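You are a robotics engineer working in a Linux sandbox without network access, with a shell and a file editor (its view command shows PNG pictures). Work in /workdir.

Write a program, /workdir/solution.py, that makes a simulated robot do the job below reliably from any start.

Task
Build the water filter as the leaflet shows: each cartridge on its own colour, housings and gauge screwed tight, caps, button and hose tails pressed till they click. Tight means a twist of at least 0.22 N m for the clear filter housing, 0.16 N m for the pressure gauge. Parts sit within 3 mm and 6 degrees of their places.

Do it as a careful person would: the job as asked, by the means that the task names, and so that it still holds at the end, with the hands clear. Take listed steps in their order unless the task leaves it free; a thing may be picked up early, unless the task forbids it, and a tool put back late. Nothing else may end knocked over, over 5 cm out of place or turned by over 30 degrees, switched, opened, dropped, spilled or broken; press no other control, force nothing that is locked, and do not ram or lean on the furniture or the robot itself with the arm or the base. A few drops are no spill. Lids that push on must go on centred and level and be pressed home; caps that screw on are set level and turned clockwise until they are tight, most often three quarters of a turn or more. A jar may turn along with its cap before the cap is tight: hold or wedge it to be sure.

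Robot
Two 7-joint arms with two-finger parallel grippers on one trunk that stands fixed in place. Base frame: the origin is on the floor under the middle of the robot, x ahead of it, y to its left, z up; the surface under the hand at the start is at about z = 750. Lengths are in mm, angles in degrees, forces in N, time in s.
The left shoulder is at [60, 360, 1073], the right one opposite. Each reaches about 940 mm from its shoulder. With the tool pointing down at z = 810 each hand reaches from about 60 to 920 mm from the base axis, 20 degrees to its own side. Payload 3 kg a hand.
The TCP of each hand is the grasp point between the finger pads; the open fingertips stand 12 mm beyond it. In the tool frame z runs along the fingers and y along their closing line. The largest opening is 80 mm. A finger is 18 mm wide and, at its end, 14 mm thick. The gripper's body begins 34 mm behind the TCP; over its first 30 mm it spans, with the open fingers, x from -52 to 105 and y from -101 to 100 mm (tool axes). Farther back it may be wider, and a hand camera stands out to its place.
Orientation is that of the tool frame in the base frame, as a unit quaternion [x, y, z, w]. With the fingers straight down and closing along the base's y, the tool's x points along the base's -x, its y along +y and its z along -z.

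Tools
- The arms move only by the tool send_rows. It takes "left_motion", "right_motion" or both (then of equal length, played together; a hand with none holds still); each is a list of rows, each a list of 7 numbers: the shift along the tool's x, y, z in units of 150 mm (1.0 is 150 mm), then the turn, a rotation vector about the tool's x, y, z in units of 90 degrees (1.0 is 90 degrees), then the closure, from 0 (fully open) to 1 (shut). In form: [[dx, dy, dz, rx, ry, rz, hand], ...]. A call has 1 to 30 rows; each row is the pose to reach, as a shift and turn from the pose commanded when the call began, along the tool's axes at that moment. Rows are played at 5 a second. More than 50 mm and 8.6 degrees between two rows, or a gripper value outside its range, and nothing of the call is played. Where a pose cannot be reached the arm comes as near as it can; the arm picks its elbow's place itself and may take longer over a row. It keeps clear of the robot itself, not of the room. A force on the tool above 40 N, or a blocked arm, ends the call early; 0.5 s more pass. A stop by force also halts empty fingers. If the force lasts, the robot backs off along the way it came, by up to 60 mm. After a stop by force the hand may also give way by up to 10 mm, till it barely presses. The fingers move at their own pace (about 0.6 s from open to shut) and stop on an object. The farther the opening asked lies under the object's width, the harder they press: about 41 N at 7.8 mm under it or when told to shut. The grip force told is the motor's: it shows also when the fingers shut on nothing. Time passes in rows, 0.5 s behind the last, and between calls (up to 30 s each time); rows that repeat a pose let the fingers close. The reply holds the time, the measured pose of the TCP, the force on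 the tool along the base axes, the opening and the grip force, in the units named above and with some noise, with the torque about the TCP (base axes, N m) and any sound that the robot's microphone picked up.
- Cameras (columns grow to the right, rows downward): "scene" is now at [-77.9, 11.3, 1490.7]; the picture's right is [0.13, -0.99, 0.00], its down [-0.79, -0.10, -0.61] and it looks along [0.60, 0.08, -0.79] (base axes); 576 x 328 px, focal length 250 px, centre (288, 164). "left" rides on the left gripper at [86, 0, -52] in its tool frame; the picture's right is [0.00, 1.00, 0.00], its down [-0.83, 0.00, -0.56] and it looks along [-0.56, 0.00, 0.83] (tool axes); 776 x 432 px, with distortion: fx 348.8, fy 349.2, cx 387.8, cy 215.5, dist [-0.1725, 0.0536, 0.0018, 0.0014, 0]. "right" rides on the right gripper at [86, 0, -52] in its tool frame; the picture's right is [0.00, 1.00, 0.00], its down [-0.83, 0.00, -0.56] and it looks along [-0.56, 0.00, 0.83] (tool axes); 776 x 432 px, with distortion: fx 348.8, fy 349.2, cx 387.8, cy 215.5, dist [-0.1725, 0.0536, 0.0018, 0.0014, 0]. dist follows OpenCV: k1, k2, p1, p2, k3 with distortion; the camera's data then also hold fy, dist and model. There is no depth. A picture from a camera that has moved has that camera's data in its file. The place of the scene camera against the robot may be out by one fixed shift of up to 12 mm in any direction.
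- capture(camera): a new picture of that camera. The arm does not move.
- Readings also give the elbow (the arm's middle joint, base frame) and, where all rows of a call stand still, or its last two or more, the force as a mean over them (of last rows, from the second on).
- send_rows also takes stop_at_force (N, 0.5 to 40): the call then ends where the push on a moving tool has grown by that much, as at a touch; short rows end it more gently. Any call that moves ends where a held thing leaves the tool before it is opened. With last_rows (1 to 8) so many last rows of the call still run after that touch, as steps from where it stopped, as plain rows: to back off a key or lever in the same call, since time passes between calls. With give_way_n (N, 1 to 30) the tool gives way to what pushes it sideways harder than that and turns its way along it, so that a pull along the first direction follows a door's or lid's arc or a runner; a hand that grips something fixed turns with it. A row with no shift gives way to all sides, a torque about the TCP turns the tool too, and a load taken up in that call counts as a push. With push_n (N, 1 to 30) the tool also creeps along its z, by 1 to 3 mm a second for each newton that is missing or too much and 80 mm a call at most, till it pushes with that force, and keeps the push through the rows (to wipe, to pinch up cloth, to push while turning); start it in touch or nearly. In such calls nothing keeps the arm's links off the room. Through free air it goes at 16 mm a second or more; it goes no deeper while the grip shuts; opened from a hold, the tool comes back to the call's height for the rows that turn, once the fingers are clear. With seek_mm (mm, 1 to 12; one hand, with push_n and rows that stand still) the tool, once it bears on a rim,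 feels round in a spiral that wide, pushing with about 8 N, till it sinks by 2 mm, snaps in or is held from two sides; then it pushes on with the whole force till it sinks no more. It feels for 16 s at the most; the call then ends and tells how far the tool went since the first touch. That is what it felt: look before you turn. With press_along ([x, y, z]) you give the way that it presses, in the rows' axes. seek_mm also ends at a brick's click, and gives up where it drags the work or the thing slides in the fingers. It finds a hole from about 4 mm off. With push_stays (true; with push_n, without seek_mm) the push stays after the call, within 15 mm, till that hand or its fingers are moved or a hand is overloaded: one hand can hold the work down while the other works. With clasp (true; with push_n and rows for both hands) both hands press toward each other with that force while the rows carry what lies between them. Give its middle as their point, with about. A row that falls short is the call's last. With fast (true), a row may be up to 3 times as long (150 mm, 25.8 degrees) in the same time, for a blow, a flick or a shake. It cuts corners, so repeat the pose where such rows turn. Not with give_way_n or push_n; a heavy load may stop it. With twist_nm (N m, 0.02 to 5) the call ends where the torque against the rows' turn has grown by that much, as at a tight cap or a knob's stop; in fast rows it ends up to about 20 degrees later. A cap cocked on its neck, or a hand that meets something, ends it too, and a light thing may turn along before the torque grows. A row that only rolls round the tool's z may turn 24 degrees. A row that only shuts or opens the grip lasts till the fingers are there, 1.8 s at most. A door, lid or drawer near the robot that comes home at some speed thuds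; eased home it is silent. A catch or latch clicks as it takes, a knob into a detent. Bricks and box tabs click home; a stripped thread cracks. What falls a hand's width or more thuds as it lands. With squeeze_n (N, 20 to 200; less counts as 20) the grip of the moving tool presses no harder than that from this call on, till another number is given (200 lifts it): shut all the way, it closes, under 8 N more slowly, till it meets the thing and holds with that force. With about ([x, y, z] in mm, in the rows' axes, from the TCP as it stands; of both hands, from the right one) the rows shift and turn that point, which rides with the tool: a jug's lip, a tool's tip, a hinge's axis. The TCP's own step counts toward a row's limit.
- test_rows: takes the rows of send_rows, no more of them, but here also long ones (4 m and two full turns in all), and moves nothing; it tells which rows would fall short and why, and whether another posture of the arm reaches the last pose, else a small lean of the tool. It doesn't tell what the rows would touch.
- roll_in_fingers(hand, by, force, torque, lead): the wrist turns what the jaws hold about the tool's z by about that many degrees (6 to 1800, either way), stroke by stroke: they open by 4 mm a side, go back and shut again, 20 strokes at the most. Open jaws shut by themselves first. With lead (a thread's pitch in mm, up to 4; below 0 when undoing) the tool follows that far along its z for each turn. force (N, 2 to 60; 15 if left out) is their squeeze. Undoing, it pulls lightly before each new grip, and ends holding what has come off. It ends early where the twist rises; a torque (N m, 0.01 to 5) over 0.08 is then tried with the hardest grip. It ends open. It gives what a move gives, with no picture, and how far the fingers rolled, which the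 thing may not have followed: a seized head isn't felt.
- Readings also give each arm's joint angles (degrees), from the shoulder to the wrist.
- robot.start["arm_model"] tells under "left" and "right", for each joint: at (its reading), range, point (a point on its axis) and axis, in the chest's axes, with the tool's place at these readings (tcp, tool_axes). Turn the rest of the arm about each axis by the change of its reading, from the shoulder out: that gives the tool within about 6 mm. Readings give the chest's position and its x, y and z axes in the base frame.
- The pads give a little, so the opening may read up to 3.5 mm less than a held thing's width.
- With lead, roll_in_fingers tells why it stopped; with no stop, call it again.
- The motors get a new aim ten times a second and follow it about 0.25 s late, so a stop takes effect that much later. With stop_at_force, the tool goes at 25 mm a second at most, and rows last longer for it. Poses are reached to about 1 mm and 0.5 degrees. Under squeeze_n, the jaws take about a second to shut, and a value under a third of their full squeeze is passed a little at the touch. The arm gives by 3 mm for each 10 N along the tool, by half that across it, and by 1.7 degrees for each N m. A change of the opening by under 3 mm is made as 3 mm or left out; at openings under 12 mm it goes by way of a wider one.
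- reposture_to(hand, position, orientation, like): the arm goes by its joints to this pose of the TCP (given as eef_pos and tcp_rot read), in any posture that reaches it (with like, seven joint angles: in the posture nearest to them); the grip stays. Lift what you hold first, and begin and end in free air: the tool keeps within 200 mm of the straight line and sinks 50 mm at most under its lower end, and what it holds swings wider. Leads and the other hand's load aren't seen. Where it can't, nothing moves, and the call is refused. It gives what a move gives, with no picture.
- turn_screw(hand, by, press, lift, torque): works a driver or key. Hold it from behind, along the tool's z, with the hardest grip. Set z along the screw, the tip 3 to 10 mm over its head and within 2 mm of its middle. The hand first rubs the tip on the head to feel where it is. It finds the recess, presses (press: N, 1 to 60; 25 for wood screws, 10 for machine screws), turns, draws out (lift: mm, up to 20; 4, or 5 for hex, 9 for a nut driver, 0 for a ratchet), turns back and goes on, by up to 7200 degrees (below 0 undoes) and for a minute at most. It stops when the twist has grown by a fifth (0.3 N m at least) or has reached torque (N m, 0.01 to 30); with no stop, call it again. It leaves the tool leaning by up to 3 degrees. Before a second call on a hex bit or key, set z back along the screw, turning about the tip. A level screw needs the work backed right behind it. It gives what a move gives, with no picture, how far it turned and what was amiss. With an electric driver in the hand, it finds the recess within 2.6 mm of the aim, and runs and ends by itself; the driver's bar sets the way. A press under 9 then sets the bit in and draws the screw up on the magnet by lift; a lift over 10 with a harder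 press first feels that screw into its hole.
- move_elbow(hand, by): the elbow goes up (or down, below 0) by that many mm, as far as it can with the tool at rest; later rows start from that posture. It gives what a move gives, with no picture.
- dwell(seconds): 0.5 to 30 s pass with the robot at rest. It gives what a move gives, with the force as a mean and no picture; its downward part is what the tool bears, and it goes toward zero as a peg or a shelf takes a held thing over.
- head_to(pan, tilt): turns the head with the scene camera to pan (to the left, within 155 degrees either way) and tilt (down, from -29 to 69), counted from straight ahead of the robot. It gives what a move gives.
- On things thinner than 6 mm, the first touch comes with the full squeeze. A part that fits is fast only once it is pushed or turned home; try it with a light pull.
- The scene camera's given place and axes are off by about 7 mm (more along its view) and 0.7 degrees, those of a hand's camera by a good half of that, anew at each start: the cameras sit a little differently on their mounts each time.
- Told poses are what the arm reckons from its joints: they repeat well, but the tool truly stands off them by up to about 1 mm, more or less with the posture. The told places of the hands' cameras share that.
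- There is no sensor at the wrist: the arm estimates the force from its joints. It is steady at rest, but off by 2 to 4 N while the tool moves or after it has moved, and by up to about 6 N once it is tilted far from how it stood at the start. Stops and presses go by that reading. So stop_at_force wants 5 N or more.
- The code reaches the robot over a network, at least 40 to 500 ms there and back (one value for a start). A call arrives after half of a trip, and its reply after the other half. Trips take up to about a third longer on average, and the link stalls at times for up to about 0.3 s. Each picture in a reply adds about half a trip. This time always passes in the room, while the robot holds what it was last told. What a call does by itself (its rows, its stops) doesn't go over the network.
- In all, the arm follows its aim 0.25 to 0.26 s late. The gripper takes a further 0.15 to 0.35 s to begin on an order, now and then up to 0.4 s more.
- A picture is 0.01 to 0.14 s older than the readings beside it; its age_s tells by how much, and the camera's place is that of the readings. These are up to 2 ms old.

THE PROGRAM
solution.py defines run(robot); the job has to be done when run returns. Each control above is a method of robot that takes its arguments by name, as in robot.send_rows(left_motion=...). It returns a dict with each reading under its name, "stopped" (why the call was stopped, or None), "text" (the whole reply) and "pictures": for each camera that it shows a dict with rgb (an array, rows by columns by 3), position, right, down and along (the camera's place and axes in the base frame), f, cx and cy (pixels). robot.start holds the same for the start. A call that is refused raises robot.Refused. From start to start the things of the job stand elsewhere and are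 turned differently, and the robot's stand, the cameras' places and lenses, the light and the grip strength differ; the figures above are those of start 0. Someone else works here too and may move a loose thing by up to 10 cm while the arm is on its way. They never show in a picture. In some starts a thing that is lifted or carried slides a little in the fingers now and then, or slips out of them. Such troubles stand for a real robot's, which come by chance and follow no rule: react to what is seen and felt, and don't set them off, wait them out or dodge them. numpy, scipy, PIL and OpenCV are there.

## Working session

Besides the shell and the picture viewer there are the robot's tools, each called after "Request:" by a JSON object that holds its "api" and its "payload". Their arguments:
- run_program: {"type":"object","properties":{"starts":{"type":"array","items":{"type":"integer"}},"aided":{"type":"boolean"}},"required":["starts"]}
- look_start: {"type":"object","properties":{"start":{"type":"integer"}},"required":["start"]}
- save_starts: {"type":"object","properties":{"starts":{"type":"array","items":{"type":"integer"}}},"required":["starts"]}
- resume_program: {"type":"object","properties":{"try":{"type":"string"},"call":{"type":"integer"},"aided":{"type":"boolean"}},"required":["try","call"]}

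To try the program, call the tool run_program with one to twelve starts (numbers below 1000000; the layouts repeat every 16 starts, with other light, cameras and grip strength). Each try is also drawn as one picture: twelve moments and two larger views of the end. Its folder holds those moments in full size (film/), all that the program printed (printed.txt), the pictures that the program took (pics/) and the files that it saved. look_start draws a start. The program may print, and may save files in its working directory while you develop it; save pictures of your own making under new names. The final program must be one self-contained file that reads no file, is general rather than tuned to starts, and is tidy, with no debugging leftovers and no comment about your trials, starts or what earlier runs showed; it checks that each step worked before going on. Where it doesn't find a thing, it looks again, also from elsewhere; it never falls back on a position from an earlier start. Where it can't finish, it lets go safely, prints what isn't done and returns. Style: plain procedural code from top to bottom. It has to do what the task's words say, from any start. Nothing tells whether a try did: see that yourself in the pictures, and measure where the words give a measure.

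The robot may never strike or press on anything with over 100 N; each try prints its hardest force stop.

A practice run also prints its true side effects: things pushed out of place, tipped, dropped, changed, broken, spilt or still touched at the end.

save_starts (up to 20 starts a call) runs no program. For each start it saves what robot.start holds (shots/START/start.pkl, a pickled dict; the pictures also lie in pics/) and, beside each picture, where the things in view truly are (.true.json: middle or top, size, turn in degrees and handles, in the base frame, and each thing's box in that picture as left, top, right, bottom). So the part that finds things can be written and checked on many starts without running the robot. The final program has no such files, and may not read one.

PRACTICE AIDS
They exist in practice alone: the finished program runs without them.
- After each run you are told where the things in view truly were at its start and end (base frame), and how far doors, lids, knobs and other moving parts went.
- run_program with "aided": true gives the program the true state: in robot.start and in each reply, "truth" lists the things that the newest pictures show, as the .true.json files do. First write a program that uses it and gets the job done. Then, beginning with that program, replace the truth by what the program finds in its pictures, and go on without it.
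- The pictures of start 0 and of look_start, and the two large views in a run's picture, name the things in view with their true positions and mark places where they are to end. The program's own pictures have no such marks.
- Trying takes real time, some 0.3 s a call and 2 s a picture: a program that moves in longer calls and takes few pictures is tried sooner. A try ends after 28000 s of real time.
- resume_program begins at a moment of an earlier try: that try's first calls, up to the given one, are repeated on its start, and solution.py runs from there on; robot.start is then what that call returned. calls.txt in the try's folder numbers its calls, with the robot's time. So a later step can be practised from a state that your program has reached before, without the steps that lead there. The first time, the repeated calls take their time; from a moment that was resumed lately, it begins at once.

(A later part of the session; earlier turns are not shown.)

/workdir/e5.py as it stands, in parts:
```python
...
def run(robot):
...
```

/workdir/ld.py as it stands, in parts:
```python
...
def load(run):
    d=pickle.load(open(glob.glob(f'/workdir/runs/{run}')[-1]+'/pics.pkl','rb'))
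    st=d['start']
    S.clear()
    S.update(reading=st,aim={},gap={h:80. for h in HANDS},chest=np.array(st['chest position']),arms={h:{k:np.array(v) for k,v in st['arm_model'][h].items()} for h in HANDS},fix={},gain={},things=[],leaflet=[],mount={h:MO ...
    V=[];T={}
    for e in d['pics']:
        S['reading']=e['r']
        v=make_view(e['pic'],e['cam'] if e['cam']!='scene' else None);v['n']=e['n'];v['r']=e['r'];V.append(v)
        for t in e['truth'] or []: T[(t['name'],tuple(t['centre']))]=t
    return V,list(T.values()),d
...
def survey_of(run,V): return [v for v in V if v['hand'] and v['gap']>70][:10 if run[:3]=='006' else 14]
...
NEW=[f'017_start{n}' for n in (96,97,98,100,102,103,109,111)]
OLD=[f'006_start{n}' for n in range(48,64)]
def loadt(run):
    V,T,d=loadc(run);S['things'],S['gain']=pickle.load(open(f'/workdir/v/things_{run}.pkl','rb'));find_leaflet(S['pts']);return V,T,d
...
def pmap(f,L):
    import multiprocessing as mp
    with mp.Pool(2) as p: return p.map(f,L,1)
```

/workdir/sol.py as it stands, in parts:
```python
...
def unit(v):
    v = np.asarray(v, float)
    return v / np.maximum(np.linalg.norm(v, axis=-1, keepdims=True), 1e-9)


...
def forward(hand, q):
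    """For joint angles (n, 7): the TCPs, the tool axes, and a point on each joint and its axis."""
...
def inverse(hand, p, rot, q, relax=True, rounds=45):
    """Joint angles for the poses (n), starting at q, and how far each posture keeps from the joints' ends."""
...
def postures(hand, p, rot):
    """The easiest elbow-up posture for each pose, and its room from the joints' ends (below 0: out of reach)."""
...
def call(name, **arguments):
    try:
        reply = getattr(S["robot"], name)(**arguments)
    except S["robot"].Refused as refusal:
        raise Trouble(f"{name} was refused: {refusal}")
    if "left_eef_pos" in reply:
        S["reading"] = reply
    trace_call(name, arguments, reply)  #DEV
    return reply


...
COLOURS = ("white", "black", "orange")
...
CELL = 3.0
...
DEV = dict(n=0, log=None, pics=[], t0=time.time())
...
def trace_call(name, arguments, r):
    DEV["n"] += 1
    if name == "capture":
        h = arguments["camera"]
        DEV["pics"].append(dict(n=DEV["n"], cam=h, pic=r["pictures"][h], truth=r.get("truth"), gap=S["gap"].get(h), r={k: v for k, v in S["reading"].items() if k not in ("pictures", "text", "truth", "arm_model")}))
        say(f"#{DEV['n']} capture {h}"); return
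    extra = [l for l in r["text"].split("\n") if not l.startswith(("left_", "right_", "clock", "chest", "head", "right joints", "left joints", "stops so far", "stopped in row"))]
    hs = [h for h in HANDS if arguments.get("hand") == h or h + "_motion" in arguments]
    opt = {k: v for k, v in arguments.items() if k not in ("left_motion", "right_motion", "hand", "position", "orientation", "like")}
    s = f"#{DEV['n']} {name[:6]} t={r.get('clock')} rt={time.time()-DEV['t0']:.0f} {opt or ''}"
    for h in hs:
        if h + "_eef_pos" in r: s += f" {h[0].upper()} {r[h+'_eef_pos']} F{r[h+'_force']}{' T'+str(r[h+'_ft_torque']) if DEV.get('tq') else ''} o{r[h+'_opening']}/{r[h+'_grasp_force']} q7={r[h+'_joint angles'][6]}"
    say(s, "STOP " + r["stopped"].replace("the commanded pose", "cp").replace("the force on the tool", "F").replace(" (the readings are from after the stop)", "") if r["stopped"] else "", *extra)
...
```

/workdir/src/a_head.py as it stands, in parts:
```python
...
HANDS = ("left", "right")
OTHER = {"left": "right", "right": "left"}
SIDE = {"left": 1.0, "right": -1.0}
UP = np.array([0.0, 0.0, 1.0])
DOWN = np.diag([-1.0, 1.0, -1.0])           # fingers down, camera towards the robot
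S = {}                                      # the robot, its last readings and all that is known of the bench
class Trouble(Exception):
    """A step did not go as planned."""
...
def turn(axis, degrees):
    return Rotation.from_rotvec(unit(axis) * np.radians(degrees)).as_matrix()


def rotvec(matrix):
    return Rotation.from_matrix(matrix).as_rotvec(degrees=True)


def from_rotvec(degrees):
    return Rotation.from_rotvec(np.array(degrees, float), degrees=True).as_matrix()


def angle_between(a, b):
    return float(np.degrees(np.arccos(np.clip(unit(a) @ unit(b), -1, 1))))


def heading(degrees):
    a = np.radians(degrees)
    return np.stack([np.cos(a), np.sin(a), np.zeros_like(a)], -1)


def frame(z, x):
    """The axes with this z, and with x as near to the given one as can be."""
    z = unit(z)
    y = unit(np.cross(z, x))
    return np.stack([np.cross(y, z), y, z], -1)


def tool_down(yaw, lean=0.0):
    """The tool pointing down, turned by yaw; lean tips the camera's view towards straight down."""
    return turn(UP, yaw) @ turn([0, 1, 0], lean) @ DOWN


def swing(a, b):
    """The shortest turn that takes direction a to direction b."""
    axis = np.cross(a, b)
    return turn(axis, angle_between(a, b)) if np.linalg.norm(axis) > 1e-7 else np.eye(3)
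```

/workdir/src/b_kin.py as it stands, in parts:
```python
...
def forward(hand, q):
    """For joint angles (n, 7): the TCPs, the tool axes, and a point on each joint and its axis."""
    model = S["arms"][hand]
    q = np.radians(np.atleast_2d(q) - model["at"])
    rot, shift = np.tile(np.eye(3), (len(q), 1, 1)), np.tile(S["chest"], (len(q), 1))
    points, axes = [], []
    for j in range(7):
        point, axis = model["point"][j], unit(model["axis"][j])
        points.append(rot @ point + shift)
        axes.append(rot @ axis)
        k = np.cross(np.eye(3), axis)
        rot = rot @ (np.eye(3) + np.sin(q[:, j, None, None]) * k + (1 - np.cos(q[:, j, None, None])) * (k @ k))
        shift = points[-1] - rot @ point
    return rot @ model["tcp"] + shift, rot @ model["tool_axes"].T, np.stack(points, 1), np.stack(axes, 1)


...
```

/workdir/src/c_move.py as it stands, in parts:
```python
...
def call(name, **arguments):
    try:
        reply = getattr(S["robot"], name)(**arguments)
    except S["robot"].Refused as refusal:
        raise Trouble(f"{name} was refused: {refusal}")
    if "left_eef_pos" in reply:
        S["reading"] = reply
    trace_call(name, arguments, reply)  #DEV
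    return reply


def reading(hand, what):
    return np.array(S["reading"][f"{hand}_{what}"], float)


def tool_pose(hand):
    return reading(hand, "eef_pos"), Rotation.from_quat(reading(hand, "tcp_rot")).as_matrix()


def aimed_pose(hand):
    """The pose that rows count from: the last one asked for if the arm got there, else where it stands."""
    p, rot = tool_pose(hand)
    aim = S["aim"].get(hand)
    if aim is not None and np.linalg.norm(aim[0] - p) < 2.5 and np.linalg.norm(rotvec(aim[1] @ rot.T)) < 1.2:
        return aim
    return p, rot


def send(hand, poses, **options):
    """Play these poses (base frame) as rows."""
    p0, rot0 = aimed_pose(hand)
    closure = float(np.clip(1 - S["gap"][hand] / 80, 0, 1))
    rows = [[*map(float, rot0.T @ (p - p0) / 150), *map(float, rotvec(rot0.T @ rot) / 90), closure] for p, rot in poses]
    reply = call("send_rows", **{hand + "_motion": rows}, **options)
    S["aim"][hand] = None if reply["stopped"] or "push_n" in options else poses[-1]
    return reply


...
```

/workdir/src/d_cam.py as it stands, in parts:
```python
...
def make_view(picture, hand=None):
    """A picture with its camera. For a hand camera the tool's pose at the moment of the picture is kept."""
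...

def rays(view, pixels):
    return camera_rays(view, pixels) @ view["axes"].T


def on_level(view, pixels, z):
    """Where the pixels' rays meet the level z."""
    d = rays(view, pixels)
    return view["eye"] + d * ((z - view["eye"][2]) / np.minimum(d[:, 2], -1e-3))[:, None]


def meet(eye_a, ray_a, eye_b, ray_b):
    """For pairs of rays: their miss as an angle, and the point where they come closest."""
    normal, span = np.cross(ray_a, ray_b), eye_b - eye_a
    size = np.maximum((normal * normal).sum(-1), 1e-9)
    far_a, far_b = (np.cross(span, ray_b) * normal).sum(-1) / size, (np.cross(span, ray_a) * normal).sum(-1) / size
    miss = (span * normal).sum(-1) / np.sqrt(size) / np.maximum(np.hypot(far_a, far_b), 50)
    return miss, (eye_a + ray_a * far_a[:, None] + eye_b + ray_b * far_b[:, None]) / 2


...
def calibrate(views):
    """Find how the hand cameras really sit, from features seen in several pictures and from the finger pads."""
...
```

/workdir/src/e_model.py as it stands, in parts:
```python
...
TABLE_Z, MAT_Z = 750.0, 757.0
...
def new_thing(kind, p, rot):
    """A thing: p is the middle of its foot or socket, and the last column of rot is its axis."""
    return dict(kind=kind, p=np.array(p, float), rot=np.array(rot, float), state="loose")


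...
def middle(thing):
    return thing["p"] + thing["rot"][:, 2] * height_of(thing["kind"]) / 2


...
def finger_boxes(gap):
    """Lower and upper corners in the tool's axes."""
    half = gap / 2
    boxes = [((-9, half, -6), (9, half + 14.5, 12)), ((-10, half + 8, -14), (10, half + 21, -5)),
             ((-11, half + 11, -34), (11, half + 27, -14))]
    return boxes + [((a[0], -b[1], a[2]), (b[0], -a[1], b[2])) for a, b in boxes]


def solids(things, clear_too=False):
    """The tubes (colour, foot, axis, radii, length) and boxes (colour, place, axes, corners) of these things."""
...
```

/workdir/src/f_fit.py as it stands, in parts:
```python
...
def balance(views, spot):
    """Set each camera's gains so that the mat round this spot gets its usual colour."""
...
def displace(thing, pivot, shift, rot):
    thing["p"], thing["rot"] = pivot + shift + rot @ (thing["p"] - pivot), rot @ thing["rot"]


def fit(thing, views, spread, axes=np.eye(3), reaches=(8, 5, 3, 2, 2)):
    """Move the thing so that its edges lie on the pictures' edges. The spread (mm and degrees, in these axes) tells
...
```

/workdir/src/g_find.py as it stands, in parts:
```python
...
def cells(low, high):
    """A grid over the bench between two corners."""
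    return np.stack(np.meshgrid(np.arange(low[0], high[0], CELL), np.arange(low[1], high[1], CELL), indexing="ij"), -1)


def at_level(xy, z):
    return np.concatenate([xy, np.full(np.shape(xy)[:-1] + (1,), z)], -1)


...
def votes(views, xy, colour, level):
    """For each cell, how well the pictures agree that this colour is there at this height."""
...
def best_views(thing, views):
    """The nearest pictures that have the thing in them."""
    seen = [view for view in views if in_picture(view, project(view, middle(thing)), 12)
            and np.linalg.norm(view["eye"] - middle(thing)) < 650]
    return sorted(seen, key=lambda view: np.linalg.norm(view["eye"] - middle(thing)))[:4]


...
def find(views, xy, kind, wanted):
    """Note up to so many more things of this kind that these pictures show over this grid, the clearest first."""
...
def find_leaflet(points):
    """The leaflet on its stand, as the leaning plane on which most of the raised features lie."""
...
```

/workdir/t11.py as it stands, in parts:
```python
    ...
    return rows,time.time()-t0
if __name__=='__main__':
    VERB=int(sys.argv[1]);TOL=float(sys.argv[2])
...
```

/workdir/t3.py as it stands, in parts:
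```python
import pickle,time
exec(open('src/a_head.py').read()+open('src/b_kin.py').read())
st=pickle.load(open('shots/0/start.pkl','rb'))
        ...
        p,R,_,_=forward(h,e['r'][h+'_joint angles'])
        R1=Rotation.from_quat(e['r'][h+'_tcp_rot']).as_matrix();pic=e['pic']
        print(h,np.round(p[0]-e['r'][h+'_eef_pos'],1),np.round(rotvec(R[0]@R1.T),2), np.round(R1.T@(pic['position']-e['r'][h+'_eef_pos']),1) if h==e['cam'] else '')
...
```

View /workdir/v/a.png

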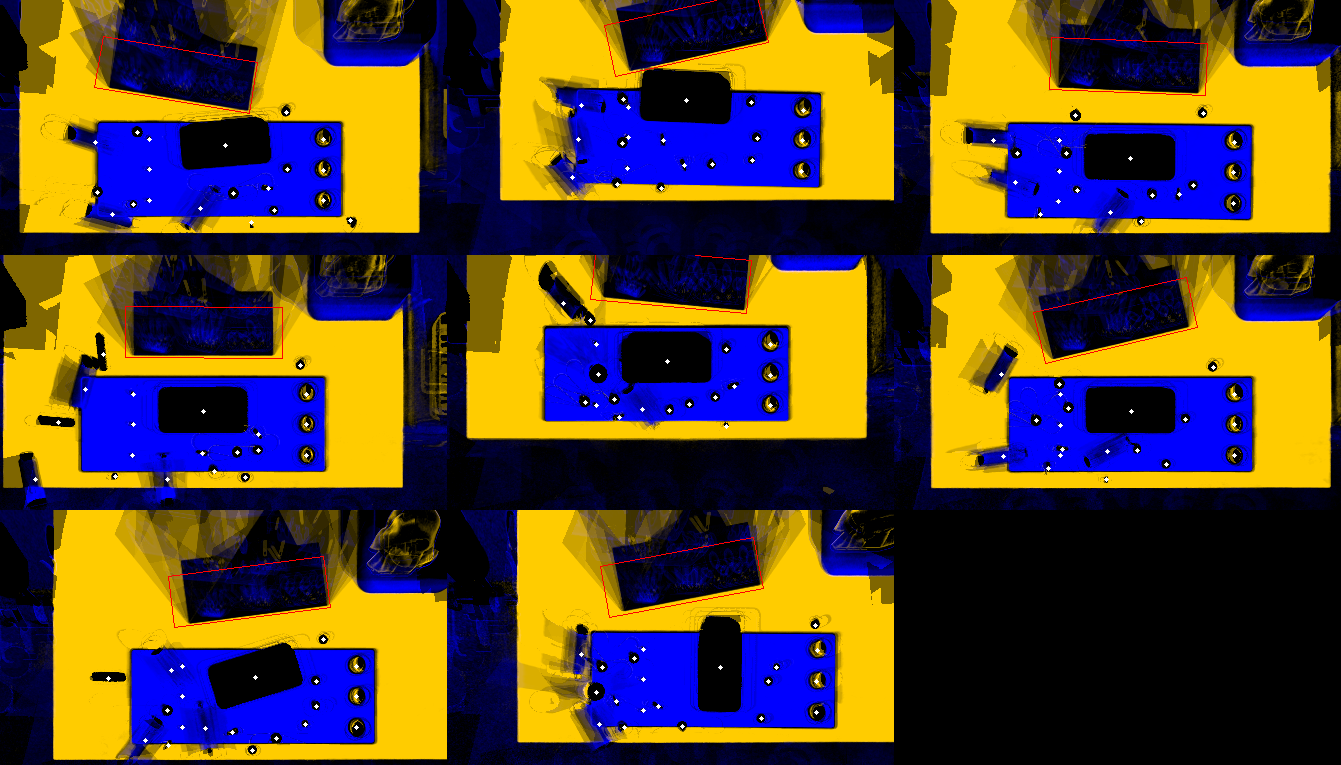

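```bash
cd /workdir; python3 - <<'E'
import re
def sub(f,a,b,n=1):
    s=open(f).read(); assert s.count(a)>=1,(f,a); open(f,'w').write(s.replace(a,b) if n==0 else s.replace(a,b,n))
f='src/c_move.py'
sub(f,'''        S["reading"] = reply
''','''        S["reading"] = reply
    heard = " ".join(text for text in reply["text"].splitlines() if text.startswith("heard"))
    S["clicked"] |= "snap" in heard or "click" in heard
''')
sub(f,'''    """The pose that rows count from: the last one asked for if the arm got there, else where it stands."""
    p, rot = tool_pose(hand)
    aim = S["aim"].get(hand)
    if aim is not None and np.linalg.norm(aim[0] - p) < 2.5 and np.linalg.norm(rotvec(aim[1] @ rot.T)) < 1.2:
        return aim
    return p, rot
''','''    """The pose that rows count from: between the last one asked for and the measured one."""
    p, rot = tool_pose(hand)
    aim = S["aim"].get(hand)
    if aim is None or np.linalg.norm(aim[0] - p) > 3 or angle_of(aim[1] @ rot.T) > 1.5:
        return p, rot
    return p + 0.6 * (aim[0] - p), from_rotvec(0.6 * rotvec(aim[1] @ rot.T)) @ rot
''')
s=open(f).read()
s=s[:s.index('def send(')]+'''def send_rows(hand, steps, **options):
    """Play steps of a shift (mm) and a turn (degrees) along the tool's axes, and an opening (mm)."""
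    rows = [[*(float(v) / 150 for v in shift), *(float(v) / 90 for v in spin), float(np.clip(1 - gap / 80, 0, 1))]
            for shift, spin, gap in steps]
    S["aim"][hand], S["gap"][hand], S["busy"] = None, steps[-1][2], hand
    reply = call("send_rows", **{hand + "_motion": rows}, **options)
    if held(hand) and S["gap"][hand] == 0 and reading(hand, "opening") < 2:
        raise Trouble(f"the {held(hand)['kind']} has slipped out of the fingers")
    return reply


def send(hand, poses, **options):
    """Play these poses (base frame). Tells whether the call was stopped."""
    for first in range(0, len(poses), 30):
        (p0, rot0), some = aimed_pose(hand), poses[first:first + 30]
        if send_rows(hand, [(rot0.T @ (p - p0), rotvec(rot0.T @ rot), S["gap"][hand]) for p, rot in some], **options)["stopped"]:
            return True
        S["aim"][hand] = None if "push_n" in options else some[-1]
    return False


def line(start, end, step=40.0):
    """Poses along the straight way from start to end."""
    (p0, rot0), (p1, rot1) = start, end
    w = rotvec(rot1 @ rot0.T)
    n = int(max(np.linalg.norm(p1 - p0) / step, np.linalg.norm(w) / 7)) + 1
    return [(p0 + (p1 - p0) * i / n, from_rotvec(w * i / n) @ rot0) for i in range(1, n + 1)]


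def move(hand, p, rot, step=30.0):
    """Go straight to a pose through free air."""
    if send(hand, line(aimed_pose(hand), (p, rot), step) + [(p, rot)]):
        raise Trouble(f"the {hand} hand was stopped on its way")


def feel_to(hand, p, rot, step=6.0):
    """Go straight to a pose, ending at a touch. Tells how far short it fell."""
    send(hand, line(aimed_pose(hand), (p, rot), step), stop_at_force=7)
    return float(np.linalg.norm(tool_pose(hand)[0] - p))


def back_off(hand, far):
    p, rot = aimed_pose(hand)
    move(hand, p - rot[:, 2] * far, rot, step=20)


def grip(hand, gap, squeeze=200):
    """Open or shut the fingers, and tell the opening."""
    S["gap"][hand] = gap
    send(hand, [aimed_pose(hand)], squeeze_n=squeeze)
    return float(reading(hand, "opening"))


def go_by_joints(hand, p, rot):
    quaternion, like = Rotation.from_matrix(rot).as_quat(), postures(hand, p, rot)[0][0]
    S["aim"][hand], S["busy"] = None, hand
    if call("reposture_to", hand=hand, position=p.tolist(), orientation=quaternion.tolist(), like=like.tolist())["stopped"]:
        raise Trouble(f"the {hand} arm was stopped on its way")


def begin(robot):
    start = robot.start
    S.update(robot=robot, reading=start, aim={}, gap={hand: 80.0 for hand in HANDS}, busy=HANDS[0], clicked=False,
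             fix={}, mount={}, gain={}, things=[], leaflet=[], fixtures=[], chest=np.array(start["chest position"], float),
             arms={hand: {k: np.array(v) for k, v in start["arm_model"][hand].items()} for hand in HANDS})
    for hand in HANDS:
        picture, (p, rot) = start["pictures"][hand], tool_pose(hand)
        S["mount"][hand] = (rot.T @ (np.array(picture["position"]) - p),
                            rot.T @ np.array([picture[k] for k in ("right", "down", "along")]).T)
'''
open(f,'w').write(s)
sub('src/a_head.py','''def angle_between(''','''def angle_of(matrix):
    return np.linalg.norm(rotvec(matrix), axis=-1)


def angle_between(''')
f='src/e_model.py'
sub(f,'''rot=np.array(rot, float), state="loose")
''','''rot=np.array(rot, float), on=None)


def things_of(kind):
    return [thing for thing in S["things"] if thing["kind"] == kind]


def held(hand):
    return next((thing for thing in S["things"] if thing["on"] == hand), None)


def forget(thing):
    S["things"] = [other for other in S["things"] if other is not thing]


def carrier_pose(carrier):
    return tool_pose(carrier) if carrier in HANDS else (S["base"]["p"], S["base"]["rot"])


def attach(thing, carrier):
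    """From now on the thing goes along with a hand or with the base."""
    p, rot = carrier_pose(carrier)
    thing.update(on=carrier, local=(rot.T @ (thing["p"] - p), rot.T @ thing["rot"]))


def follow():
    """Bring the places of held and mounted things up to date."""
    for thing in S["things"]:
        if thing["on"]:
            p, rot = carrier_pose(thing["on"])
            thing["p"], thing["rot"] = p + rot @ thing["local"][0], rot @ thing["local"][1]


def tilt_of(thing):
    return angle_between(thing["rot"][:, 2], UP)
''')
f='src/d_cam.py'
s=open(f).read();a=s.index('def on_level');b=s.index('def meet(');s=s[:a]+s[b:]
a=s.index('def rays(');b=s.index('def meet(');s=s[:a]+s[b:]
open(f,'w').write(s)
E
grep -n "rays(\|on_level" src/*.py ov.py | head
cat > src/h_clear.py <<'E'


# ---------------------------------------------------------------- keeping clear

# The hand's body, the box on its back, the camera and the wrist: lower and upper corners in the tool's axes.
HAND_BOXES = [((-24, -102, -60), (24, 102, -34)), ((-32, -102, -100), (32, 102, -60)), ((-52, -14, -82), (-28, 14, -42)),
              ((20, -16, -98), (110, 16, -48)), ((-52, -52, -240), (52, 52, -100))]
FAR = 30.0          # gaps wider than this are all alike
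BLOCKED = 100.0     # the cost of a pose for each loose thing that has to be moved out of its way


def filled(low, high, step):
    """Points all through a box."""
    sides = [np.linspace(a, b, int(np.ceil((b - a) / step)) + 1) for a, b in zip(low, high)]
    return np.stack(np.meshgrid(*sides), -1).reshape(-1, 3)


def skin(thing):
    """Points on the thing's outside."""
    tubes, boxes = solids([thing], True)
    points = [p + filled((*low[:2], high[2]), high, 12) @ rot.T for _, p, rot, low, high in boxes]
    for _, foot, axis, _, outer, length in tubes:
        rim = outer * heading(np.linspace(0, 360, int(8 + outer / 2), endpoint=False)) @ frame(axis, [0.6, 0.7, 0.1]).T
        points += [foot + axis * z + rim for z in np.linspace(0, length, int(length / 12) + 2)] + [foot + axis * length + rim / 2]
    return np.concatenate(points)


def obstacles(ignore=()):
    """Points on all that stands about, each lot with its thing if that is a loose part, else with None."""
    follow()
    lots = [(thing if thing["on"] is None and thing["kind"] in END_GRIP else None, skin(thing))
            for thing in S["things"] if not any(thing is other for other in ignore)]
    lots += [(None, p + filled((*low[:2], high[2]), high, 14) @ rot.T) for _, p, rot, low, high in S["leaflet"]]
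    return lots + [(None, points) for points in S["fixtures"]]


def load_boxes(hand):
    """A box round what the hand holds, in the tool's axes."""
    if not held(hand):
        return []
    points = skin(new_thing(held(hand)["kind"], *held(hand)["local"]))
    return [(points.min(0), points.max(0))]


def gaps(points, boxes, p, rot):
    """For each pose of the tool, the gap between its boxes and the points."""
    low, high = np.array(boxes, float).transpose(1, 0, 2)
    points = points[((points > p.min(0) - 300) & (points < p.max(0) + 300)).all(1)]
    local = (points - p[:, None]) @ rot
    pose, point = np.nonzero(((local > low.min(0) - FAR) & (local < high.max(0) + FAR)).all(-1))
    near, gap = local[pose, point][:, None], np.full(len(p), FAR)
    np.minimum.at(gap, pose, np.linalg.norm(np.maximum(np.maximum(low - near, near - high), 0), axis=-1).min(1))
    return gap


def underside(boxes, rot):
    """For each attitude of the tool, the height of its boxes' lowest corner over the TCP."""
    return (np.array(boxes, float) * rot[:, None, None, 2]).min(2).sum(-1).min(-1)


def rate(hand, p, rot, boxes, lots, approach=60.0):
    """The cost of each pose, reached along the fingers (infinite if it can't be), and the loose thing in its way."""
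    q, room = postures(hand, p, rot)
    wrist = forward(hand, q)[2][:, 5]
    cost = np.where((room < 6) | (p[:, 2] + underside(HAND_BOXES, rot) < MAT_Z + 4) | (wrist[:, 2] < MAT_Z + 80),
                    np.inf, (np.maximum(30 - room, 0) / 8) ** 2)
    swept, blocker = [(np.subtract(low, (0, 0, approach)), high) for low, high in boxes + HAND_BOXES], [None] * len(p)
    for thing, points in lots:
        gap = np.minimum(gaps(points, swept, p, rot), np.linalg.norm(points[::3] - wrist[:, None], axis=2).min(1) - 75)
        cost += np.where(gap < 3, BLOCKED if thing else np.inf, (np.maximum(20 - gap, 0) / 5) ** 2)
        blocker = [thing if close else before for close, before in zip(gap < 3, blocker)]
    return cost, blocker


def way_across(hand, p, rot):
    """Poses from the hand's own to this one, twisting the way round that the wrist can follow."""
    p0, rot0 = aimed_pose(hand)
    halfway = forward(hand, (reading(hand, "joint angles") + postures(hand, p, rot)[0][0]) / 2)[1][0]
    lean = rotvec(swing(rot0[:, 2], rot[:, 2]))
    short = rotvec(rot0.T @ from_rotvec(-lean) @ rot)[2]
    attitude = lambda share, twist: from_rotvec(lean * share) @ rot0 @ turn(UP, twist * share)
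    twist = min((short, short - np.copysign(360, short)), key=lambda twist: angle_of(attitude(0.5, twist) @ halfway.T))
    n = int(max(np.linalg.norm((p - p0)[:2]) / 42, np.hypot(np.linalg.norm(lean), twist) / 7.5)) + 1
    return np.linspace(p0, p, n + 1), np.array([attitude(share, twist) for share in np.linspace(0, 1, n + 1)])


def travel(hand, p, rot):
    """Go to a pose: up, across at the lowest height that is clear, and down."""
    start, (places, attitudes) = aimed_pose(hand), way_across(hand, p, rot)
    boxes = HAND_BOXES + finger_boxes(max(S["gap"][hand], reading(hand, "opening"))) + load_boxes(hand)
    points = np.concatenate([np.zeros((1, 3))] + [points for _, points in obstacles([held(hand)])])
    places[:, 2] = max(start[0][2], p[2], MAT_Z + 25 - underside(boxes, attitudes).min())
    while gaps(points, boxes, places, attitudes).min() < 20:
        places[:, 2] += 15
    across = list(zip(places, attitudes))
    stopped = send(hand, line(start, across[0]) + across + across[-1:] + line(across[-1], (p, rot)) + [(p, rot)])
    if stopped and np.linalg.norm(reading(hand, "force")) > 10:
        raise Trouble(f"the {hand} hand met something on its way")
    if stopped or not arrived(hand, p, rot):
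        high = max(places[0, 2], 1000 - underside(boxes, attitudes).min())
        here = aimed_pose(hand)
        move(hand, np.r_[here[0][:2], max(high, here[0][2])], here[1])
        go_by_joints(hand, np.r_[p[:2], high], rot)
        move(hand, p, rot)
        if not arrived(hand, p, rot):
            raise Trouble(f"the {hand} hand does not get to {p.round()}")


def arrived(hand, p, rot):
    here = tool_pose(hand)
    return np.linalg.norm(here[0] - p) < 4 and angle_of(here[1] @ rot.T) < 3


def park(hand):
    """Take the hand out of the way of the other arm, and give its own arm an easy posture."""
    p = np.array([300, 520 * SIDE[hand], 1120])
    if not arrived(hand, p, DOWN):
        travel(hand, p, DOWN)
        if np.abs(reading(hand, "joint angles") - postures(hand, p, DOWN)[0][0]).max() > 15:
            go_by_joints(hand, p, DOWN)
E
cat > src/i_look.py <<'E'


# ---------------------------------------------------------------- looking

WANTED = {"base": 1, "ring": 3, "cap": 3, "orange": 1, "black": 1, "housing": 3, "white": 1,
          "button": 1, "gauge": 1, "tail": 2, "pin": 3}
# The views over the bench, for the left hand and mirrored for the right: spot looked at, yaw, lean and distance.
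OVERVIEW = [(640, 130, 30, 10, 400), (680, 430, 10, 12, 400), (420, 490, 0, 24, 390), (400, 250, 80, 12, 380),
            (500, 110, -20, 20, 360), (450, 40, -60, 0, 400), (540, 360, -100, 24, 370), (350, 540, -50, 20, 380)]
BENCH = cells((235, -620), (1000, 720))
YAWS = np.arange(0, 360, 15)


def look(hand):
    follow()
    return make_view(call("capture", camera=hand)["pictures"][hand], hand)


def viewpoint(hand, spot, yaw, lean, far):
    """The tool's pose from which its camera has this spot in the middle of the picture."""
    rot, (place, axes) = tool_down(yaw, lean), S["mount"][hand]
    return spot - rot @ (place + axes[:, 2] * far), rot


def overview(shift=0.0):
    views = []
    for hand in HANDS:
        park(OTHER[hand])
        S["gap"][hand], side = 80.0, SIDE[hand]
        for x, y, yaw, lean, far in OVERVIEW:
            travel(hand, *viewpoint(hand, np.array([x, y * side, MAT_Z]), (yaw + shift) * side, lean, far))
            views.append(look(hand))
    return views


def refit(thing, views, spread, axes=np.eye(3), starts=(), least=0.35, reaches=(8, 5, 3, 2, 2)):
    """Fit a known thing anew, also from other starting poses. If the pictures don't bear it out, it stays as it was."""
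    before, tries = (thing["p"], thing["rot"]), []
    for p, rot in (before, *starts):
        thing.update(p=p, rot=rot)
        tries.append(dict(fit(thing, views, spread, axes, reaches)))
    thing.update(max(tries, key=lambda one: one["evidence"] - 2 * (one is not tries[0])))
    note_fit(thing, before, tries)  #DEV
    if thing["score"] < least or thing["evidence"] < 1:
        thing["p"], thing["rot"] = before
        return False
    return True


def settle(part, views):
    """A part that seems to stand nearly upright on the mat or the table stands exactly so."""
    floor = MAT_Z if part["p"][2] > (MAT_Z + TABLE_Z) / 2 else TABLE_Z
    if part["kind"] in END_GRIP and tilt_of(part) < 9:
        displace(part, middle(part), np.zeros(3), swing(part["rot"][:, 2], UP))
        if abs(part["p"][2] - floor) < 3.6:
            part["p"] = np.r_[part["p"][:2], floor]
        fit(part, views, (3, 3, 0.1, 0.05, 0.05, 0.05), reaches=(4, 2, 2))


def take_stock(views, xy):
    """Check the loose things over this grid against the pictures, drop those that are gone, and find what is missing."""
    assembly = [thing for thing in S["things"] if thing["on"] == "base"]
    for thing in list(S["things"]):
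        own, place = best_views(thing, views), middle(thing)[:2]
        if thing["on"] is None and len(own) > 1 and (place > xy[0, 0]).all() and (place < xy[-1, -1]).all():
            if refit(thing, own, (3, 3, 2, 1, 1, 2) if thing["kind"] == "base" else (3, 3, 2, 8, 8, 8), least=0.3):
                settle(thing, own)
            elif thing["kind"] != "pin":
                forget(thing)
    if not things_of("base"):
        S["things"] = [thing for thing in S["things"] if thing["on"] != "base"]
        find(views, xy, "base", 1)
        S["things"] += assembly
        if not things_of("base"):
            return
    S["base"] = things_of("base")[0]
    follow()
    for kind, number in WANTED.items():
        for thing in find(views, xy, kind, number - len(things_of(kind))):
            settle(thing, best_views(thing, views))
    note_stock()  #DEV


def map_bench(views):
    """Note how much bare mat or table is round each cell, the pucks under the rings, and the large things at the back."""
    bare = [(votes(views, BENCH, colour, z) > 0.7).astype(np.uint8) for colour, z in (("mat", MAT_Z), ("wood", TABLE_Z))]
    mat, wood = (cv2.distanceTransform(np.pad(cell, 1), cv2.DIST_L2, 5)[1:-1, 1:-1] * CELL for cell in bare)
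    S["room"], S["floor"] = np.maximum(mat, wood - 25), np.where(mat > wood, MAT_Z, TABLE_Z)
    large = cv2.morphologyEx(1 - bare[1], cv2.MORPH_OPEN, np.ones((31, 31))) > 0
    clutter = at_level(BENCH, TABLE_Z + 150)[::5, ::5][(large & (BENCH[..., 0] > BENCH[mat > 0.3 * mat.max()][:, 0].max() + 100))[::5, ::5]]
    for _, p, rot, low, high in S["leaflet"]:
        across = (clutter - p) @ rot[:, 1]
        clutter = clutter[(across < low[1] - 60) | (across > high[1] + 60)]
    S["fixtures"] = [np.concatenate([clutter, clutter - 70 * UP, np.zeros((1, 3))])]
    S["fixtures"] += [np.r_[ring["p"][:2], MAT_Z + 7] + 28 * heading(YAWS) for ring in things_of("ring") if ring["p"][2] > MAT_Z + 6]


def first_survey():
    views = overview()
    find_leaflet(calibrate(views))
    for attempt in range(3):
        if find(views, BENCH, "base", 1):
            balance(views, things_of("base")[0]["p"] * (1, 0, 1) + (-40, 50, 0))
            take_stock(views, BENCH)
            map_bench(views)
            return
        balance(views, np.array([500, 50, MAT_Z]))
        views += overview(25 * (attempt + 1))
    raise Trouble("the base is not to be seen")


def look_round(spot):
    """Take stock of all that is near a spot, from three sides."""
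    spot, lots, options = np.r_[spot[:2], MAT_Z], obstacles(), []
    for hand in HANDS:
        p, rot = (np.array(column) for column in zip(*(viewpoint(hand, spot, yaw, 16, 340) for yaw in YAWS)))
        cost = np.minimum(rate(hand, p, rot, finger_boxes(80), lots)[0], BLOCKED)
        for first in range(len(YAWS)):
            for apart in (3, 5):
                three = (first + apart * np.arange(3)) % len(YAWS)
                options.append((cost[three].sum() - apart + 3 * (hand != S["busy"]), hand, three[cost[three] < BLOCKED], p, rot))
    _, hand, chosen, p, rot = min(options, key=lambda option: option[0])
    park(OTHER[hand])
    S["gap"][hand], views = 80.0, []
    for k in chosen:
        travel(hand, p[k], rot[k])
        views.append(look(hand))
    take_stock(views, cells(spot[:2] - 210, spot[:2] + 210))
E
```

```text
src/d_cam.py:43:def camera_rays(view, pixels):
src/d_cam.py:59:def matched_rays(views):
src/d_cam.py:65:        found.append((camera_rays(view, [keys[i].pt for i in keep]), looks[keep]))
src/d_cam.py:131:    i, j, ray_a, ray_b = matched_rays(views)
```

```bash
cd /workdir; cat > t18.py <<'E'
# kinematic dry run of the planner on saved layouts
from ld import *
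import ld
G=vars(ld)
def dry(run):
    V,T,d=loadt(run);H=survey_of(run,V);out=[]
    for t in S['things']: t['on']=None
    S.update(base=things_of('base')[0],busy='left',clicked=False,spot=None,fixtures=[])
    for t in S['things']:
        if t['kind']!='pin': settle(t,best_views(t,H))
    map_bench(H)
    R={};st=dict(rows=0,calls=0,short=0,room=99)
    def put(h,p,rot,q):
        R[h+'_eef_pos']=p;R[h+'_tcp_rot']=Rotation.from_matrix(rot).as_quat();R[h+'_joint angles']=q;R[h+'_force']=np.zeros(3);R[h+'_ft_torque']=np.zeros(3)
    for h in HANDS:
        p=np.array([300,520*SIDE[h],1120.]);put(h,p,DOWN,postures(h,p,DOWN)[0][0]);R[h+'_opening']=80
    S['reading']=R;S['aim']={}
    def call(name,**a):
        st['calls']+=1
        if name=='reposture_to':
            out.append('J');put(a['hand'],np.array(a['position']),Rotation.from_quat(a['orientation']).as_matrix(),np.array(a['like']));return dict(stopped=None)
        h=[h for h in HANDS if h+'_motion' in a][0];p0,r0=tool_pose(h);q=reading(h,'joint angles');last=(p0,r0)
        assert len(a[h+'_motion'])<=30
        for row in a[h+'_motion']:
            st['rows']+=1;p=p0+r0@np.array(row[:3])*150;r=r0@from_rotvec(np.array(row[3:6])*90)
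            assert np.linalg.norm(p-last[0])<50 and (angle_of(r@last[1].T)<8.6 or abs(row[3])+abs(row[4])==0),(np.linalg.norm(p-last[0]),angle_of(r@last[1].T));last=(p,r)
            q,room=inverse(h,p,r,q,rounds=9);q=q[0];st['room']=min(st['room'],room[0]) if room[0]>0 else st['room']
        if room[0]<0: out.append('SHORT');p,r=[x[0] for x in forward(h,q)[:2]]
        put(h,p,r,q);R[h+'_opening']=max(S['gap'][h],R.get('w'+h,3) if S['gap'][h]==0 else 0);return dict(stopped=None)
    sz=G['seize0']=G.get('seize0',G['seize'])
    def seize(h,part,w): R['w'+h]=w; sz(h,part,w)
    def seated(h,part,place):
        pt,ax=seat_line(part['kind'],place);part.update(p=pt+ax*SEATS[part['kind']][0],rot=np.eye(3));return True
    def screw(h,place,rot,stroke): out.append(f'stroke{stroke:.0f}')
    def note_plan(kind,place,plan):
        out.append(('\n   ' if not plan['mount'] and 0 else '')+f"{plan['part']['kind']}:{plan['hand'][0].upper()}{plan['use'][0]}{plan['cost']:.0f}"+('' if plan['mount'] else '*'))
    def nt(e): out.append(f'TROUBLE({e})'); raise KeyError
    nop=lambda *a,**k:True
    G.update(call=call,look=nop,confirm=nop,check_hold=nop,refit=nop,sight=nop,seize=seize,seated=seated,screw=screw,press=nop,note_plan=note_plan,note_trouble=nt,note_height=nop)
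    t0=time.process_time()
    for kind,place in STEPS:
        if all(t['on'] for t in things_of(kind)): out.append('no-'+kind);continue
        try: install(kind,place)
        except KeyError:
            for h in HANDS:
                if held(h): forget(held(h))
            if kind in COLOURS: break
    print(int(run.split('t')[-1])%16,' '.join(out),st,f'cpu {time.process_time()-t0:.0f}',flush=True)
if __name__=='__main__':
    runs=sum([NEW if a=='new' else OLD if a=='old' else [r for r in NEW+OLD if r.endswith('t'+a)] for a in sys.argv[1:]],[])
    if len(runs)==1: dry(runs[0])
    else: pmap(dry,runs)
E
time python3 t18.py 96 2>&1 | tail -20
```

```text
0 housing:Rs11* SHORT J button:Le6 SHORT tail:Ls6 tail:Rs11 SHORT J gauge:Ro48* gauge:Re10 stroke75 ring:Re6 ring:Re6 ring:Re9 SHORT J SHORT TROUBLE(the right hand does not get to [ 418. -262.  844.]) white:Le6 black:Le0 orange:Le0 cap:Re1 J cap:Re1 cap:Re1 housing:Le4 J stroke135 housing:Ls10 SHORT SHORT J SHORT TROUBLE(the right hand does not get to [548. 361. 866.]) housing:Rs11 stroke135 {'rows': 2320, 'calls': 212, 'short': 0, 'room': np.float64(1.0)} cpu 49
real	0m52.045s
user	0m51.534s
sys	0m0.313s
```

```bash
cd /workdir; sed -i 's/rounds=9)/rounds=14)/; s/out.append(.SHORT.);/out.append(f"SHORT{p.round()}{q.round()}");/' t18.py; time python3 t18.py 96 97 98 100 2>&1 | tail -20
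```

```text
    assert np.linalg.norm(p-last[0])<50 and (angle_of(r@last[1].T)<8.6 or abs(row[3])+abs(row[4])==0),(np.linalg.norm(p-last[0]),angle_of(r@last[1].T));last=(p,r)
           ^^^^^^^^^^^^^^^^^^^^^^^^^^^^^^^^^^^^^^^^^^^^^^^^^^^^^^^^^^^^^^^^^^^^^^^^^^^^^^^^^^^^^^^^^^
AssertionError: (np.float64(15.311721396985249), np.float64(16.409791408023622))
"""

The above exception was the direct cause of the following exception:

Traceback (most recent call last):
  File "/workdir/t18.py", line 52, in <module>
    else: pmap(dry,runs)
          ~~~~^^^^^^^^^^
  File "/workdir/ld.py", line 51, in pmap
    with mp.Pool(2) as p: return p.map(f,L,1)
                                 ~~~~~^^^^^^^
AssertionError: (np.float64(15.311721396985249), np.float64(16.409791408023622))
real	1m22.480s
user	2m33.540s
sys	0m0.789s
```

```bash
cd /workdir; python3 - <<'E'
def sub(f,a,b):
    s=open(f).read(); assert s.count(a)>=1,(f,a); open(f,'w').write(s.replace(a,b,1))
sub('src/c_move.py','''        S["aim"][hand] = None if "push_n" in options else some[-1]
''','''        S["aim"][hand] = None if "push_n" in options else some[-1]
        if first + 30 < len(poses) and not arrived(hand, *some[-1]):
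            return True
''')
s=open('src/h_clear.py').read();a=s.index('def arrived');b=s.index('def park');blk=s[a:b];open('src/h_clear.py','w').write(s[:a]+s[b:])
sub('src/c_move.py','def send_rows(',blk+'def send_rows(')
E
time python3 t18.py 96 97 98 100 2>&1 | tail -20
```

```text
         ~~~~~~~^^^^^^^^^^^^
  File "<string>", line 1524, in install
ld.Trouble: the housing could not be brought to its seat
"""

The above exception was the direct cause of the following exception:

Traceback (most recent call last):
  File "/workdir/t18.py", line 52, in <module>
    else: pmap(dry,runs)
          ~~~~^^^^^^^^^^
  File "/workdir/ld.py", line 51, in pmap
    with mp.Pool(2) as p: return p.map(f,L,1)
                                 ~~~~~^^^^^^^
ld.Trouble: the housing could not be brought to its seat
real	2m34.519s
user	4m52.163s
sys	0m0.713s
```

```bash
cd /workdir; sed -i 's/        except KeyError:/        except (KeyError,Trouble):/' t18.py; time python3 -m cProfile -o v/prof t18.py 97 2>&1 | tail -5; python3 -c "
import pstats;pstats.Stats('v/prof').sort_stats('cumtime').print_stats(22)" | tail -25 | cut -c1-130
```

```text
1 button:Le3 tail:Ls6 SHORT[490.   5. 842.][123.  98. -52. 129.  65. -32. -34.] SHORT[ 486.   17. 1120.][132.  56. -82. 145.  41. -32. -56.] J tail:Rs18 SHORT[591.  80. 843.][ -1.  91.  34.  33.  33. 134. -12.] J SHORT[591.  80. 843.][ -4.  97.  57.  29.  15. 133.  -5.] TROUBLE(the left hand does not get to [591.  80. 843.]) gauge:Re5 stroke135 ring:Re6 ring:Re6 ring:Re6 white:Le1 black:Le0 orange:Le1 cap:Re1 cap:Re1 cap:Lo32* cap:Le0 housing:Ls9 SHORT[655. 344. 974.][ 26.  90.  75.  24.   0. 140.  -3.] SHORT[ 408.  135. 1120.][ 27.  73.  46.  29.  36. 142.   1.] J SHORT[655. 344. 864.][ 30.  96.  61.  15.   0. 142. -17.] TROUBLE(the right hand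 does not get to [655. 344. 864.]) housing:Ls11 SHORT[ 300. -520. 1120.][163.  98.  13.   7.  55.  64. 118.] SHORT[-789. -259. 1120.][159.  98.  -4.   7.  69.  86. 118.] J SHORT[ 697.  394. 1083.][  69.   87.  -67.   16.   -3.  149. -166.] SHORT[ 471.   52. 1120.][  70.   77.  -53.   19.  -27.  150. -176.] J SHORT[697. 394. 864.][  68.   94.  -54.   15.   -0.  145. -161.] TROUBLE(the right hand does not get to [697. 394. 864.]) housing:Lo37* SHORT[ 327. -417. 1120.][-163.   98.  -34.    7.  -52.  148. -208.] SHORT[-530. -330. 1120.][-163.   98.  -21.    7.  -97.  143. -208.] J housing:Lo39* housing:Lo39* housing:Lo39* housing:Lo39* housing:Lo39* housing:Lo39* housing:Lo39* housing:Lo39* housing:Lo39* housing:Lo39* housing:Lo39* housing:Lo39* housing:Lo39* housing:Lo39* housing:Lo39* {'rows': 2499, 'calls': 299, 'short': 0, 'room': np.float64(0.6697836533390458)} cpu 133
   ncalls  tottime  percall  cumtime  percall filename:lineno(function)
    380/1    0.066    0.000  137.152  137.152 {built-in method builtins.exec}
        1    0.000    0.000  137.152  137.152 t18.py:1(<module>)
        1    0.001    0.001  136.516  136.516 t18.py:5(dry)
       16    0.001    0.000  133.453    8.341 <string>:1500(install)
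     2912   14.206    0.005  118.946    0.041 <string>:87(inverse)
    57274   20.826    0.000   75.615    0.001 <string>:71(forward)
      293    0.023    0.000   74.075    0.253 <string>:163(send_rows)
      299    0.130    0.000   73.990    0.247 t18.py:18(call)
      261    0.037    0.000   73.025    0.280 <string>:174(send)
       76    0.011    0.000   47.637    0.627 <string>:920(travel)
      413    0.100    0.000   46.781    0.113 <string>:112(postures)
       32    0.002    0.000   41.841    1.308 <string>:1160(pick)
      288    0.376    0.001   35.804    0.124 <string>:894(rate)
       32    0.003    0.000   31.113    0.972 <string>:1463(next_move)
       74    0.003    0.000   26.328    0.356 <string>:200(feel_to)
       17    0.029    0.002   25.348    1.491 <string>:1238(set_down)
       76    0.081    0.001   23.108    0.304 <string>:1300(mounting)
        4    0.000    0.000   18.030    4.508 <string>:1205(hand_over)
       12    0.001    0.000   17.118    1.427 <string>:1433(mount)


real	2m17.407s
user	2m17.103s
sys	0m0.235s
```

```bash
cd /workdir; python3 - <<'E'
def sub(f,a,b):
    s=open(f).read(); assert s.count(a)>=1,(f,a); open(f,'w').write(s.replace(a,b,1))
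sub('src/b_kin.py','''        point, axis = model["point"][j], unit(model["axis"][j])
''','''        point, axis = model["point"][j], model["axis"][j]
''')
sub('src/b_kin.py','''        k = np.cross(np.eye(3), axis)
''','''        k = np.array([[0, -axis[2], axis[1]], [axis[2], 0, -axis[0]], [-axis[1], axis[0], 0]])
''')
sub('src/c_move.py','''        picture, (p, rot) = start''','''        S["arms"][hand]["axis"] = unit(S["arms"][hand]["axis"])
        picture, (p, rot) = start''')
sub('ld.py','''    V=[];T={}''','''    for h in HANDS: S['arms'][h]['axis']=unit(S['arms'][h]['axis'])
    V=[];T={}''')
E
cat > t19.py <<'E'
from ld import *
V,T,d=load('017_start97')
print(S['arms']['left']['range'].T)
for h in HANDS:
  for p in ([503,10,842],[741,45,880],[591,80,843],[655,344,864],[400,-100,840]):
    R=np.array([tool_down(y) for y in YAWS[::2]]);q,m=postures(h,np.tile(p,(12,1)),R)
    print(h,p,' '.join(f"{a[6]:.0f}/{a[2]:.0f}({b:.0f})" for a,b in zip(q,m)))
E
python3 t19.py
```

```text
[[-164.  -99. -164.    6. -164.  -33. -209.]
 [ 164.   99.  164.  174.  164.  179.  119.]]
left [503, 10, 842] 38/-0(50) 67/-3(50) 92/-12(27) 108/-36(11) -191/21(18) -169/6(40) -141/1(50) -112/0(50) -82/0(50) -52/0(50) -22/0(50) 8/-0(50)
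left [741, 45, 880] 25/-0(41) 54/-1(41) 83/-5(36) 106/-21(13) -203/30(6) -181/9(28) -154/2(41) -125/0(41) -95/0(41) -65/0(41) -35/0(41) -5/-0(41)
left [591, 80, 843] 28/-0(58) 57/-2(58) 84/-8(35) 104/-26(15) -196/30(13) -177/9(32) -151/2(58) -122/0(58) -92/0(58) -62/0(58) -32/0(58) -2/-0(58)
left [655, 344, 864] 2/-0(56) 31/-0(56) 61/-2(56) 88/-8(31) 107/-30(12) -196/27(13) -175/7(34) -148/2(56) -118/0(56) -88/0(56) -58/0(56) -28/-0(56)
left [400, -100, 840] 53/-1(51) 80/-6(39) 101/-22(18) -197/35(12) -180/11(29) -155/3(51) -126/1(51) -96/0(51) -66/0(51) -36/0(51) -6/0(51) 24/-0(51)
right [503, 10, 842] 40/-1(53) 10/-0(53) -20/0(53) -50/0(53) -80/0(53) -110/0(53) -140/1(53) -167/5(42) -189/20(20) 109/-38(10) 93/-13(26) 68/-3(51)
right [741, 45, 880] 31/-0(18) 1/-0(18) -29/0(18) -59/0(18) -89/0(18) -119/0(18) -149/1(18) -178/5(18) -203/21(6) 114/-22(5) 89/-6(18) 60/-1(18)
right [591, 80, 843] 39/-1(58) 10/-0(58) -20/0(58) -50/0(58) -80/0(58) -110/0(58) -140/1(58) -168/5(41) -190/19(19) 111/-35(8) 93/-12(26) 68/-3(51)
right [655, 344, 864] 50/0(-1) 20/0(-1) -10/0(-1) -40/0(-1) -70/0(-1) -100/0(-1) -130/0(-1) -160/0(-1) -190/1(-1) -208/3(-1) 110/-1(-1) 80/-0(-1)
right [400, -100, 840] 37/-0(23) 7/0(23) -23/0(23) -53/0(23) -83/0(23) -113/0(23) -142/1(23) -172/4(23) -198/17(11) 117/-35(2) 95/-7(23) 67/-1(23)
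```

```bash
cd /workdir; sed -i 's/^        put(h,p,r,q);R/        if os.environ.get("V"): print(h,len(a[h+"_motion"]),p.round(),q.round(),room.round())\n        put(h,p,r,q);R/' t18.py; V=1 timeout 20 python3 -u t18.py 97 2>&1 | head -14
```

```text
left 30 [ 518. -194.  835.] [51. 47. -1. 84.  1. 49. 50.] [52.]
left 13 [ 518. -194.  775.] [51. 53. -1. 82.  1. 45. 50.] [46.]
left 1 [ 518. -194.  775.] [51. 53. -1. 82.  1. 45. 50.] [46.]
left 4 [ 518. -194.  795.] [51. 51. -1. 83.  1. 46. 50.] [48.]
left 14 [744.  43. 844.] [25. 54. -0. 69.  1. 59. 24.] [37.]
left 7 [744.  44. 818.] [25. 56. -0. 68.  1. 57. 24.] [36.]
left 9 [743.  44. 802.] [25. 58. -0. 68.  1. 56. 24.] [36.]
left 2 [743.  44. 802.] [25. 58. -0. 68.  1. 56. 24.] [36.]
left 5 [745.  43. 862.] [25. 53. -0. 68.  1. 61. 24.] [36.]
left 27 [512.  13. 830.] [  36.   26.    2.  123.   -1.   31. -122.] [51.]
left 14 [512.  13. 770.] [  37.   34.    1.  121.   -1.   25. -122.] [53.]
left 1 [512.  13. 770.] [  36.   34.    1.  121.   -1.   25. -122.] [53.]
left 4 [512.  13. 790.] [  36.   31.    1.  122.   -1.   27. -122.] [52.]
left 30 [ 587.   90. 1000.] [  14.   12.    2.  140.  139.   75. -163.] [25.]
```

```bash
cd /workdir; V=1 timeout 30 python3 -u t18.py 97 2>&1 | sed -n 14,42p
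```

```text
left 30 [ 587.   90. 1000.] [  14.   12.    2.  140.  139.   75. -163.] [25.]
right 30 [486.  17. 833.] [123.  98. -52. 129.  65. -32. -34.] [-1.]
right 11 [ 487.   16. 1117.] [132.  56. -82. 145.  41. -32. -56.] [-1.]
right 11 [490.   5. 842.] [  60.   36.   -8.  139. -145.   89.   86.] [19.]
right 30 [590.  86. 862.] [ 39.  39.   2.  93.  -2.  48. -84.] [60.]
right 30 [ 590.   86. 1010.] [ 40.  28.   0.  88.  -0.  64. -85.] [56.]
right 3 [ 590.   86. 1025.] [ 40.  28.   0.  87.  -0.  66. -85.] [55.]
right 1 [ 590.   86. 1025.] [ 40.  28.   0.  87.  -0.  66. -85.] [55.]
left 1 [ 587.   90. 1000.] [  14.   12.    2.  140.  139.   75. -163.] [25.]
left 7 [524. 180. 988.] [   4.    5.   -0.  154.  128.   84. -164.] [20.]
left 23 [ 300.  520. 1120.] [-37. -51.   3. 154.   2.  76. -36.] [20.]
right 15 [ 738. -106.  857.] [  20.   46.    0.   81.    1.   55. -100.] [49.]
right 7 [ 737. -106.  831.] [  20.   49.    0.   81.    1.   52. -100.] [49.]
right 9 [ 737. -106.  816.] [  20.   50.    0.   80.    1.   51. -100.] [48.]
right 2 [ 737. -106.  816.] [  20.   50.    0.   80.    1.   51. -100.] [48.]
right 5 [ 739. -106.  876.] [  20.   45.    0.   80.    1.   56. -100.] [48.]
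right 19 [569.  71. 832.] [ 41.  38.  -1. 100.   1.  42.  16.] [61.]
right 14 [569.  71. 772.] [40. 45. -0. 98.  0. 37. 16.] [54.]
right 1 [569.  71. 772.] [40. 45. -0. 98.  0. 37. 16.] [54.]
right 4 [569.  71. 792.] [40. 43. -0. 99.  0. 38. 16.] [56.]
right 23 [587.   0. 920.] [  17.   33.    3.  124.  126.   85. -163.] [38.]
left 26 [580.  93. 854.] [ -1.  91.  34.  33.  33. 134. -12.] [-1.]
left 10 [ 580.   93. 1122.] [  6.  52.   6.  60.  68. 142.  -7.] [28.]
left 11 [586.  85. 870.] [ -4.  97.  57.  29.  15. 133.  -5.] [-1.]
left 26 [ 300.  520. 1120.] [-30. -51.  -3. 154.  -2.  76. -32.] [20.]
right 23 [505. -75. 843.] [ 34.  19.  -1. 132.   1.  29.  32.] [42.]
right 13 [505. -75. 783.] [ 33.  28.  -1. 130.   1.  22.  32.] [44.]
right 1 [505. -75. 783.] [ 33.  28.  -1. 130.   1.  22.  32.] [44.]
right 4 [505. -75. 803.] [ 33.  25.  -1. 131.   1.  24.  32.] [43.]
```

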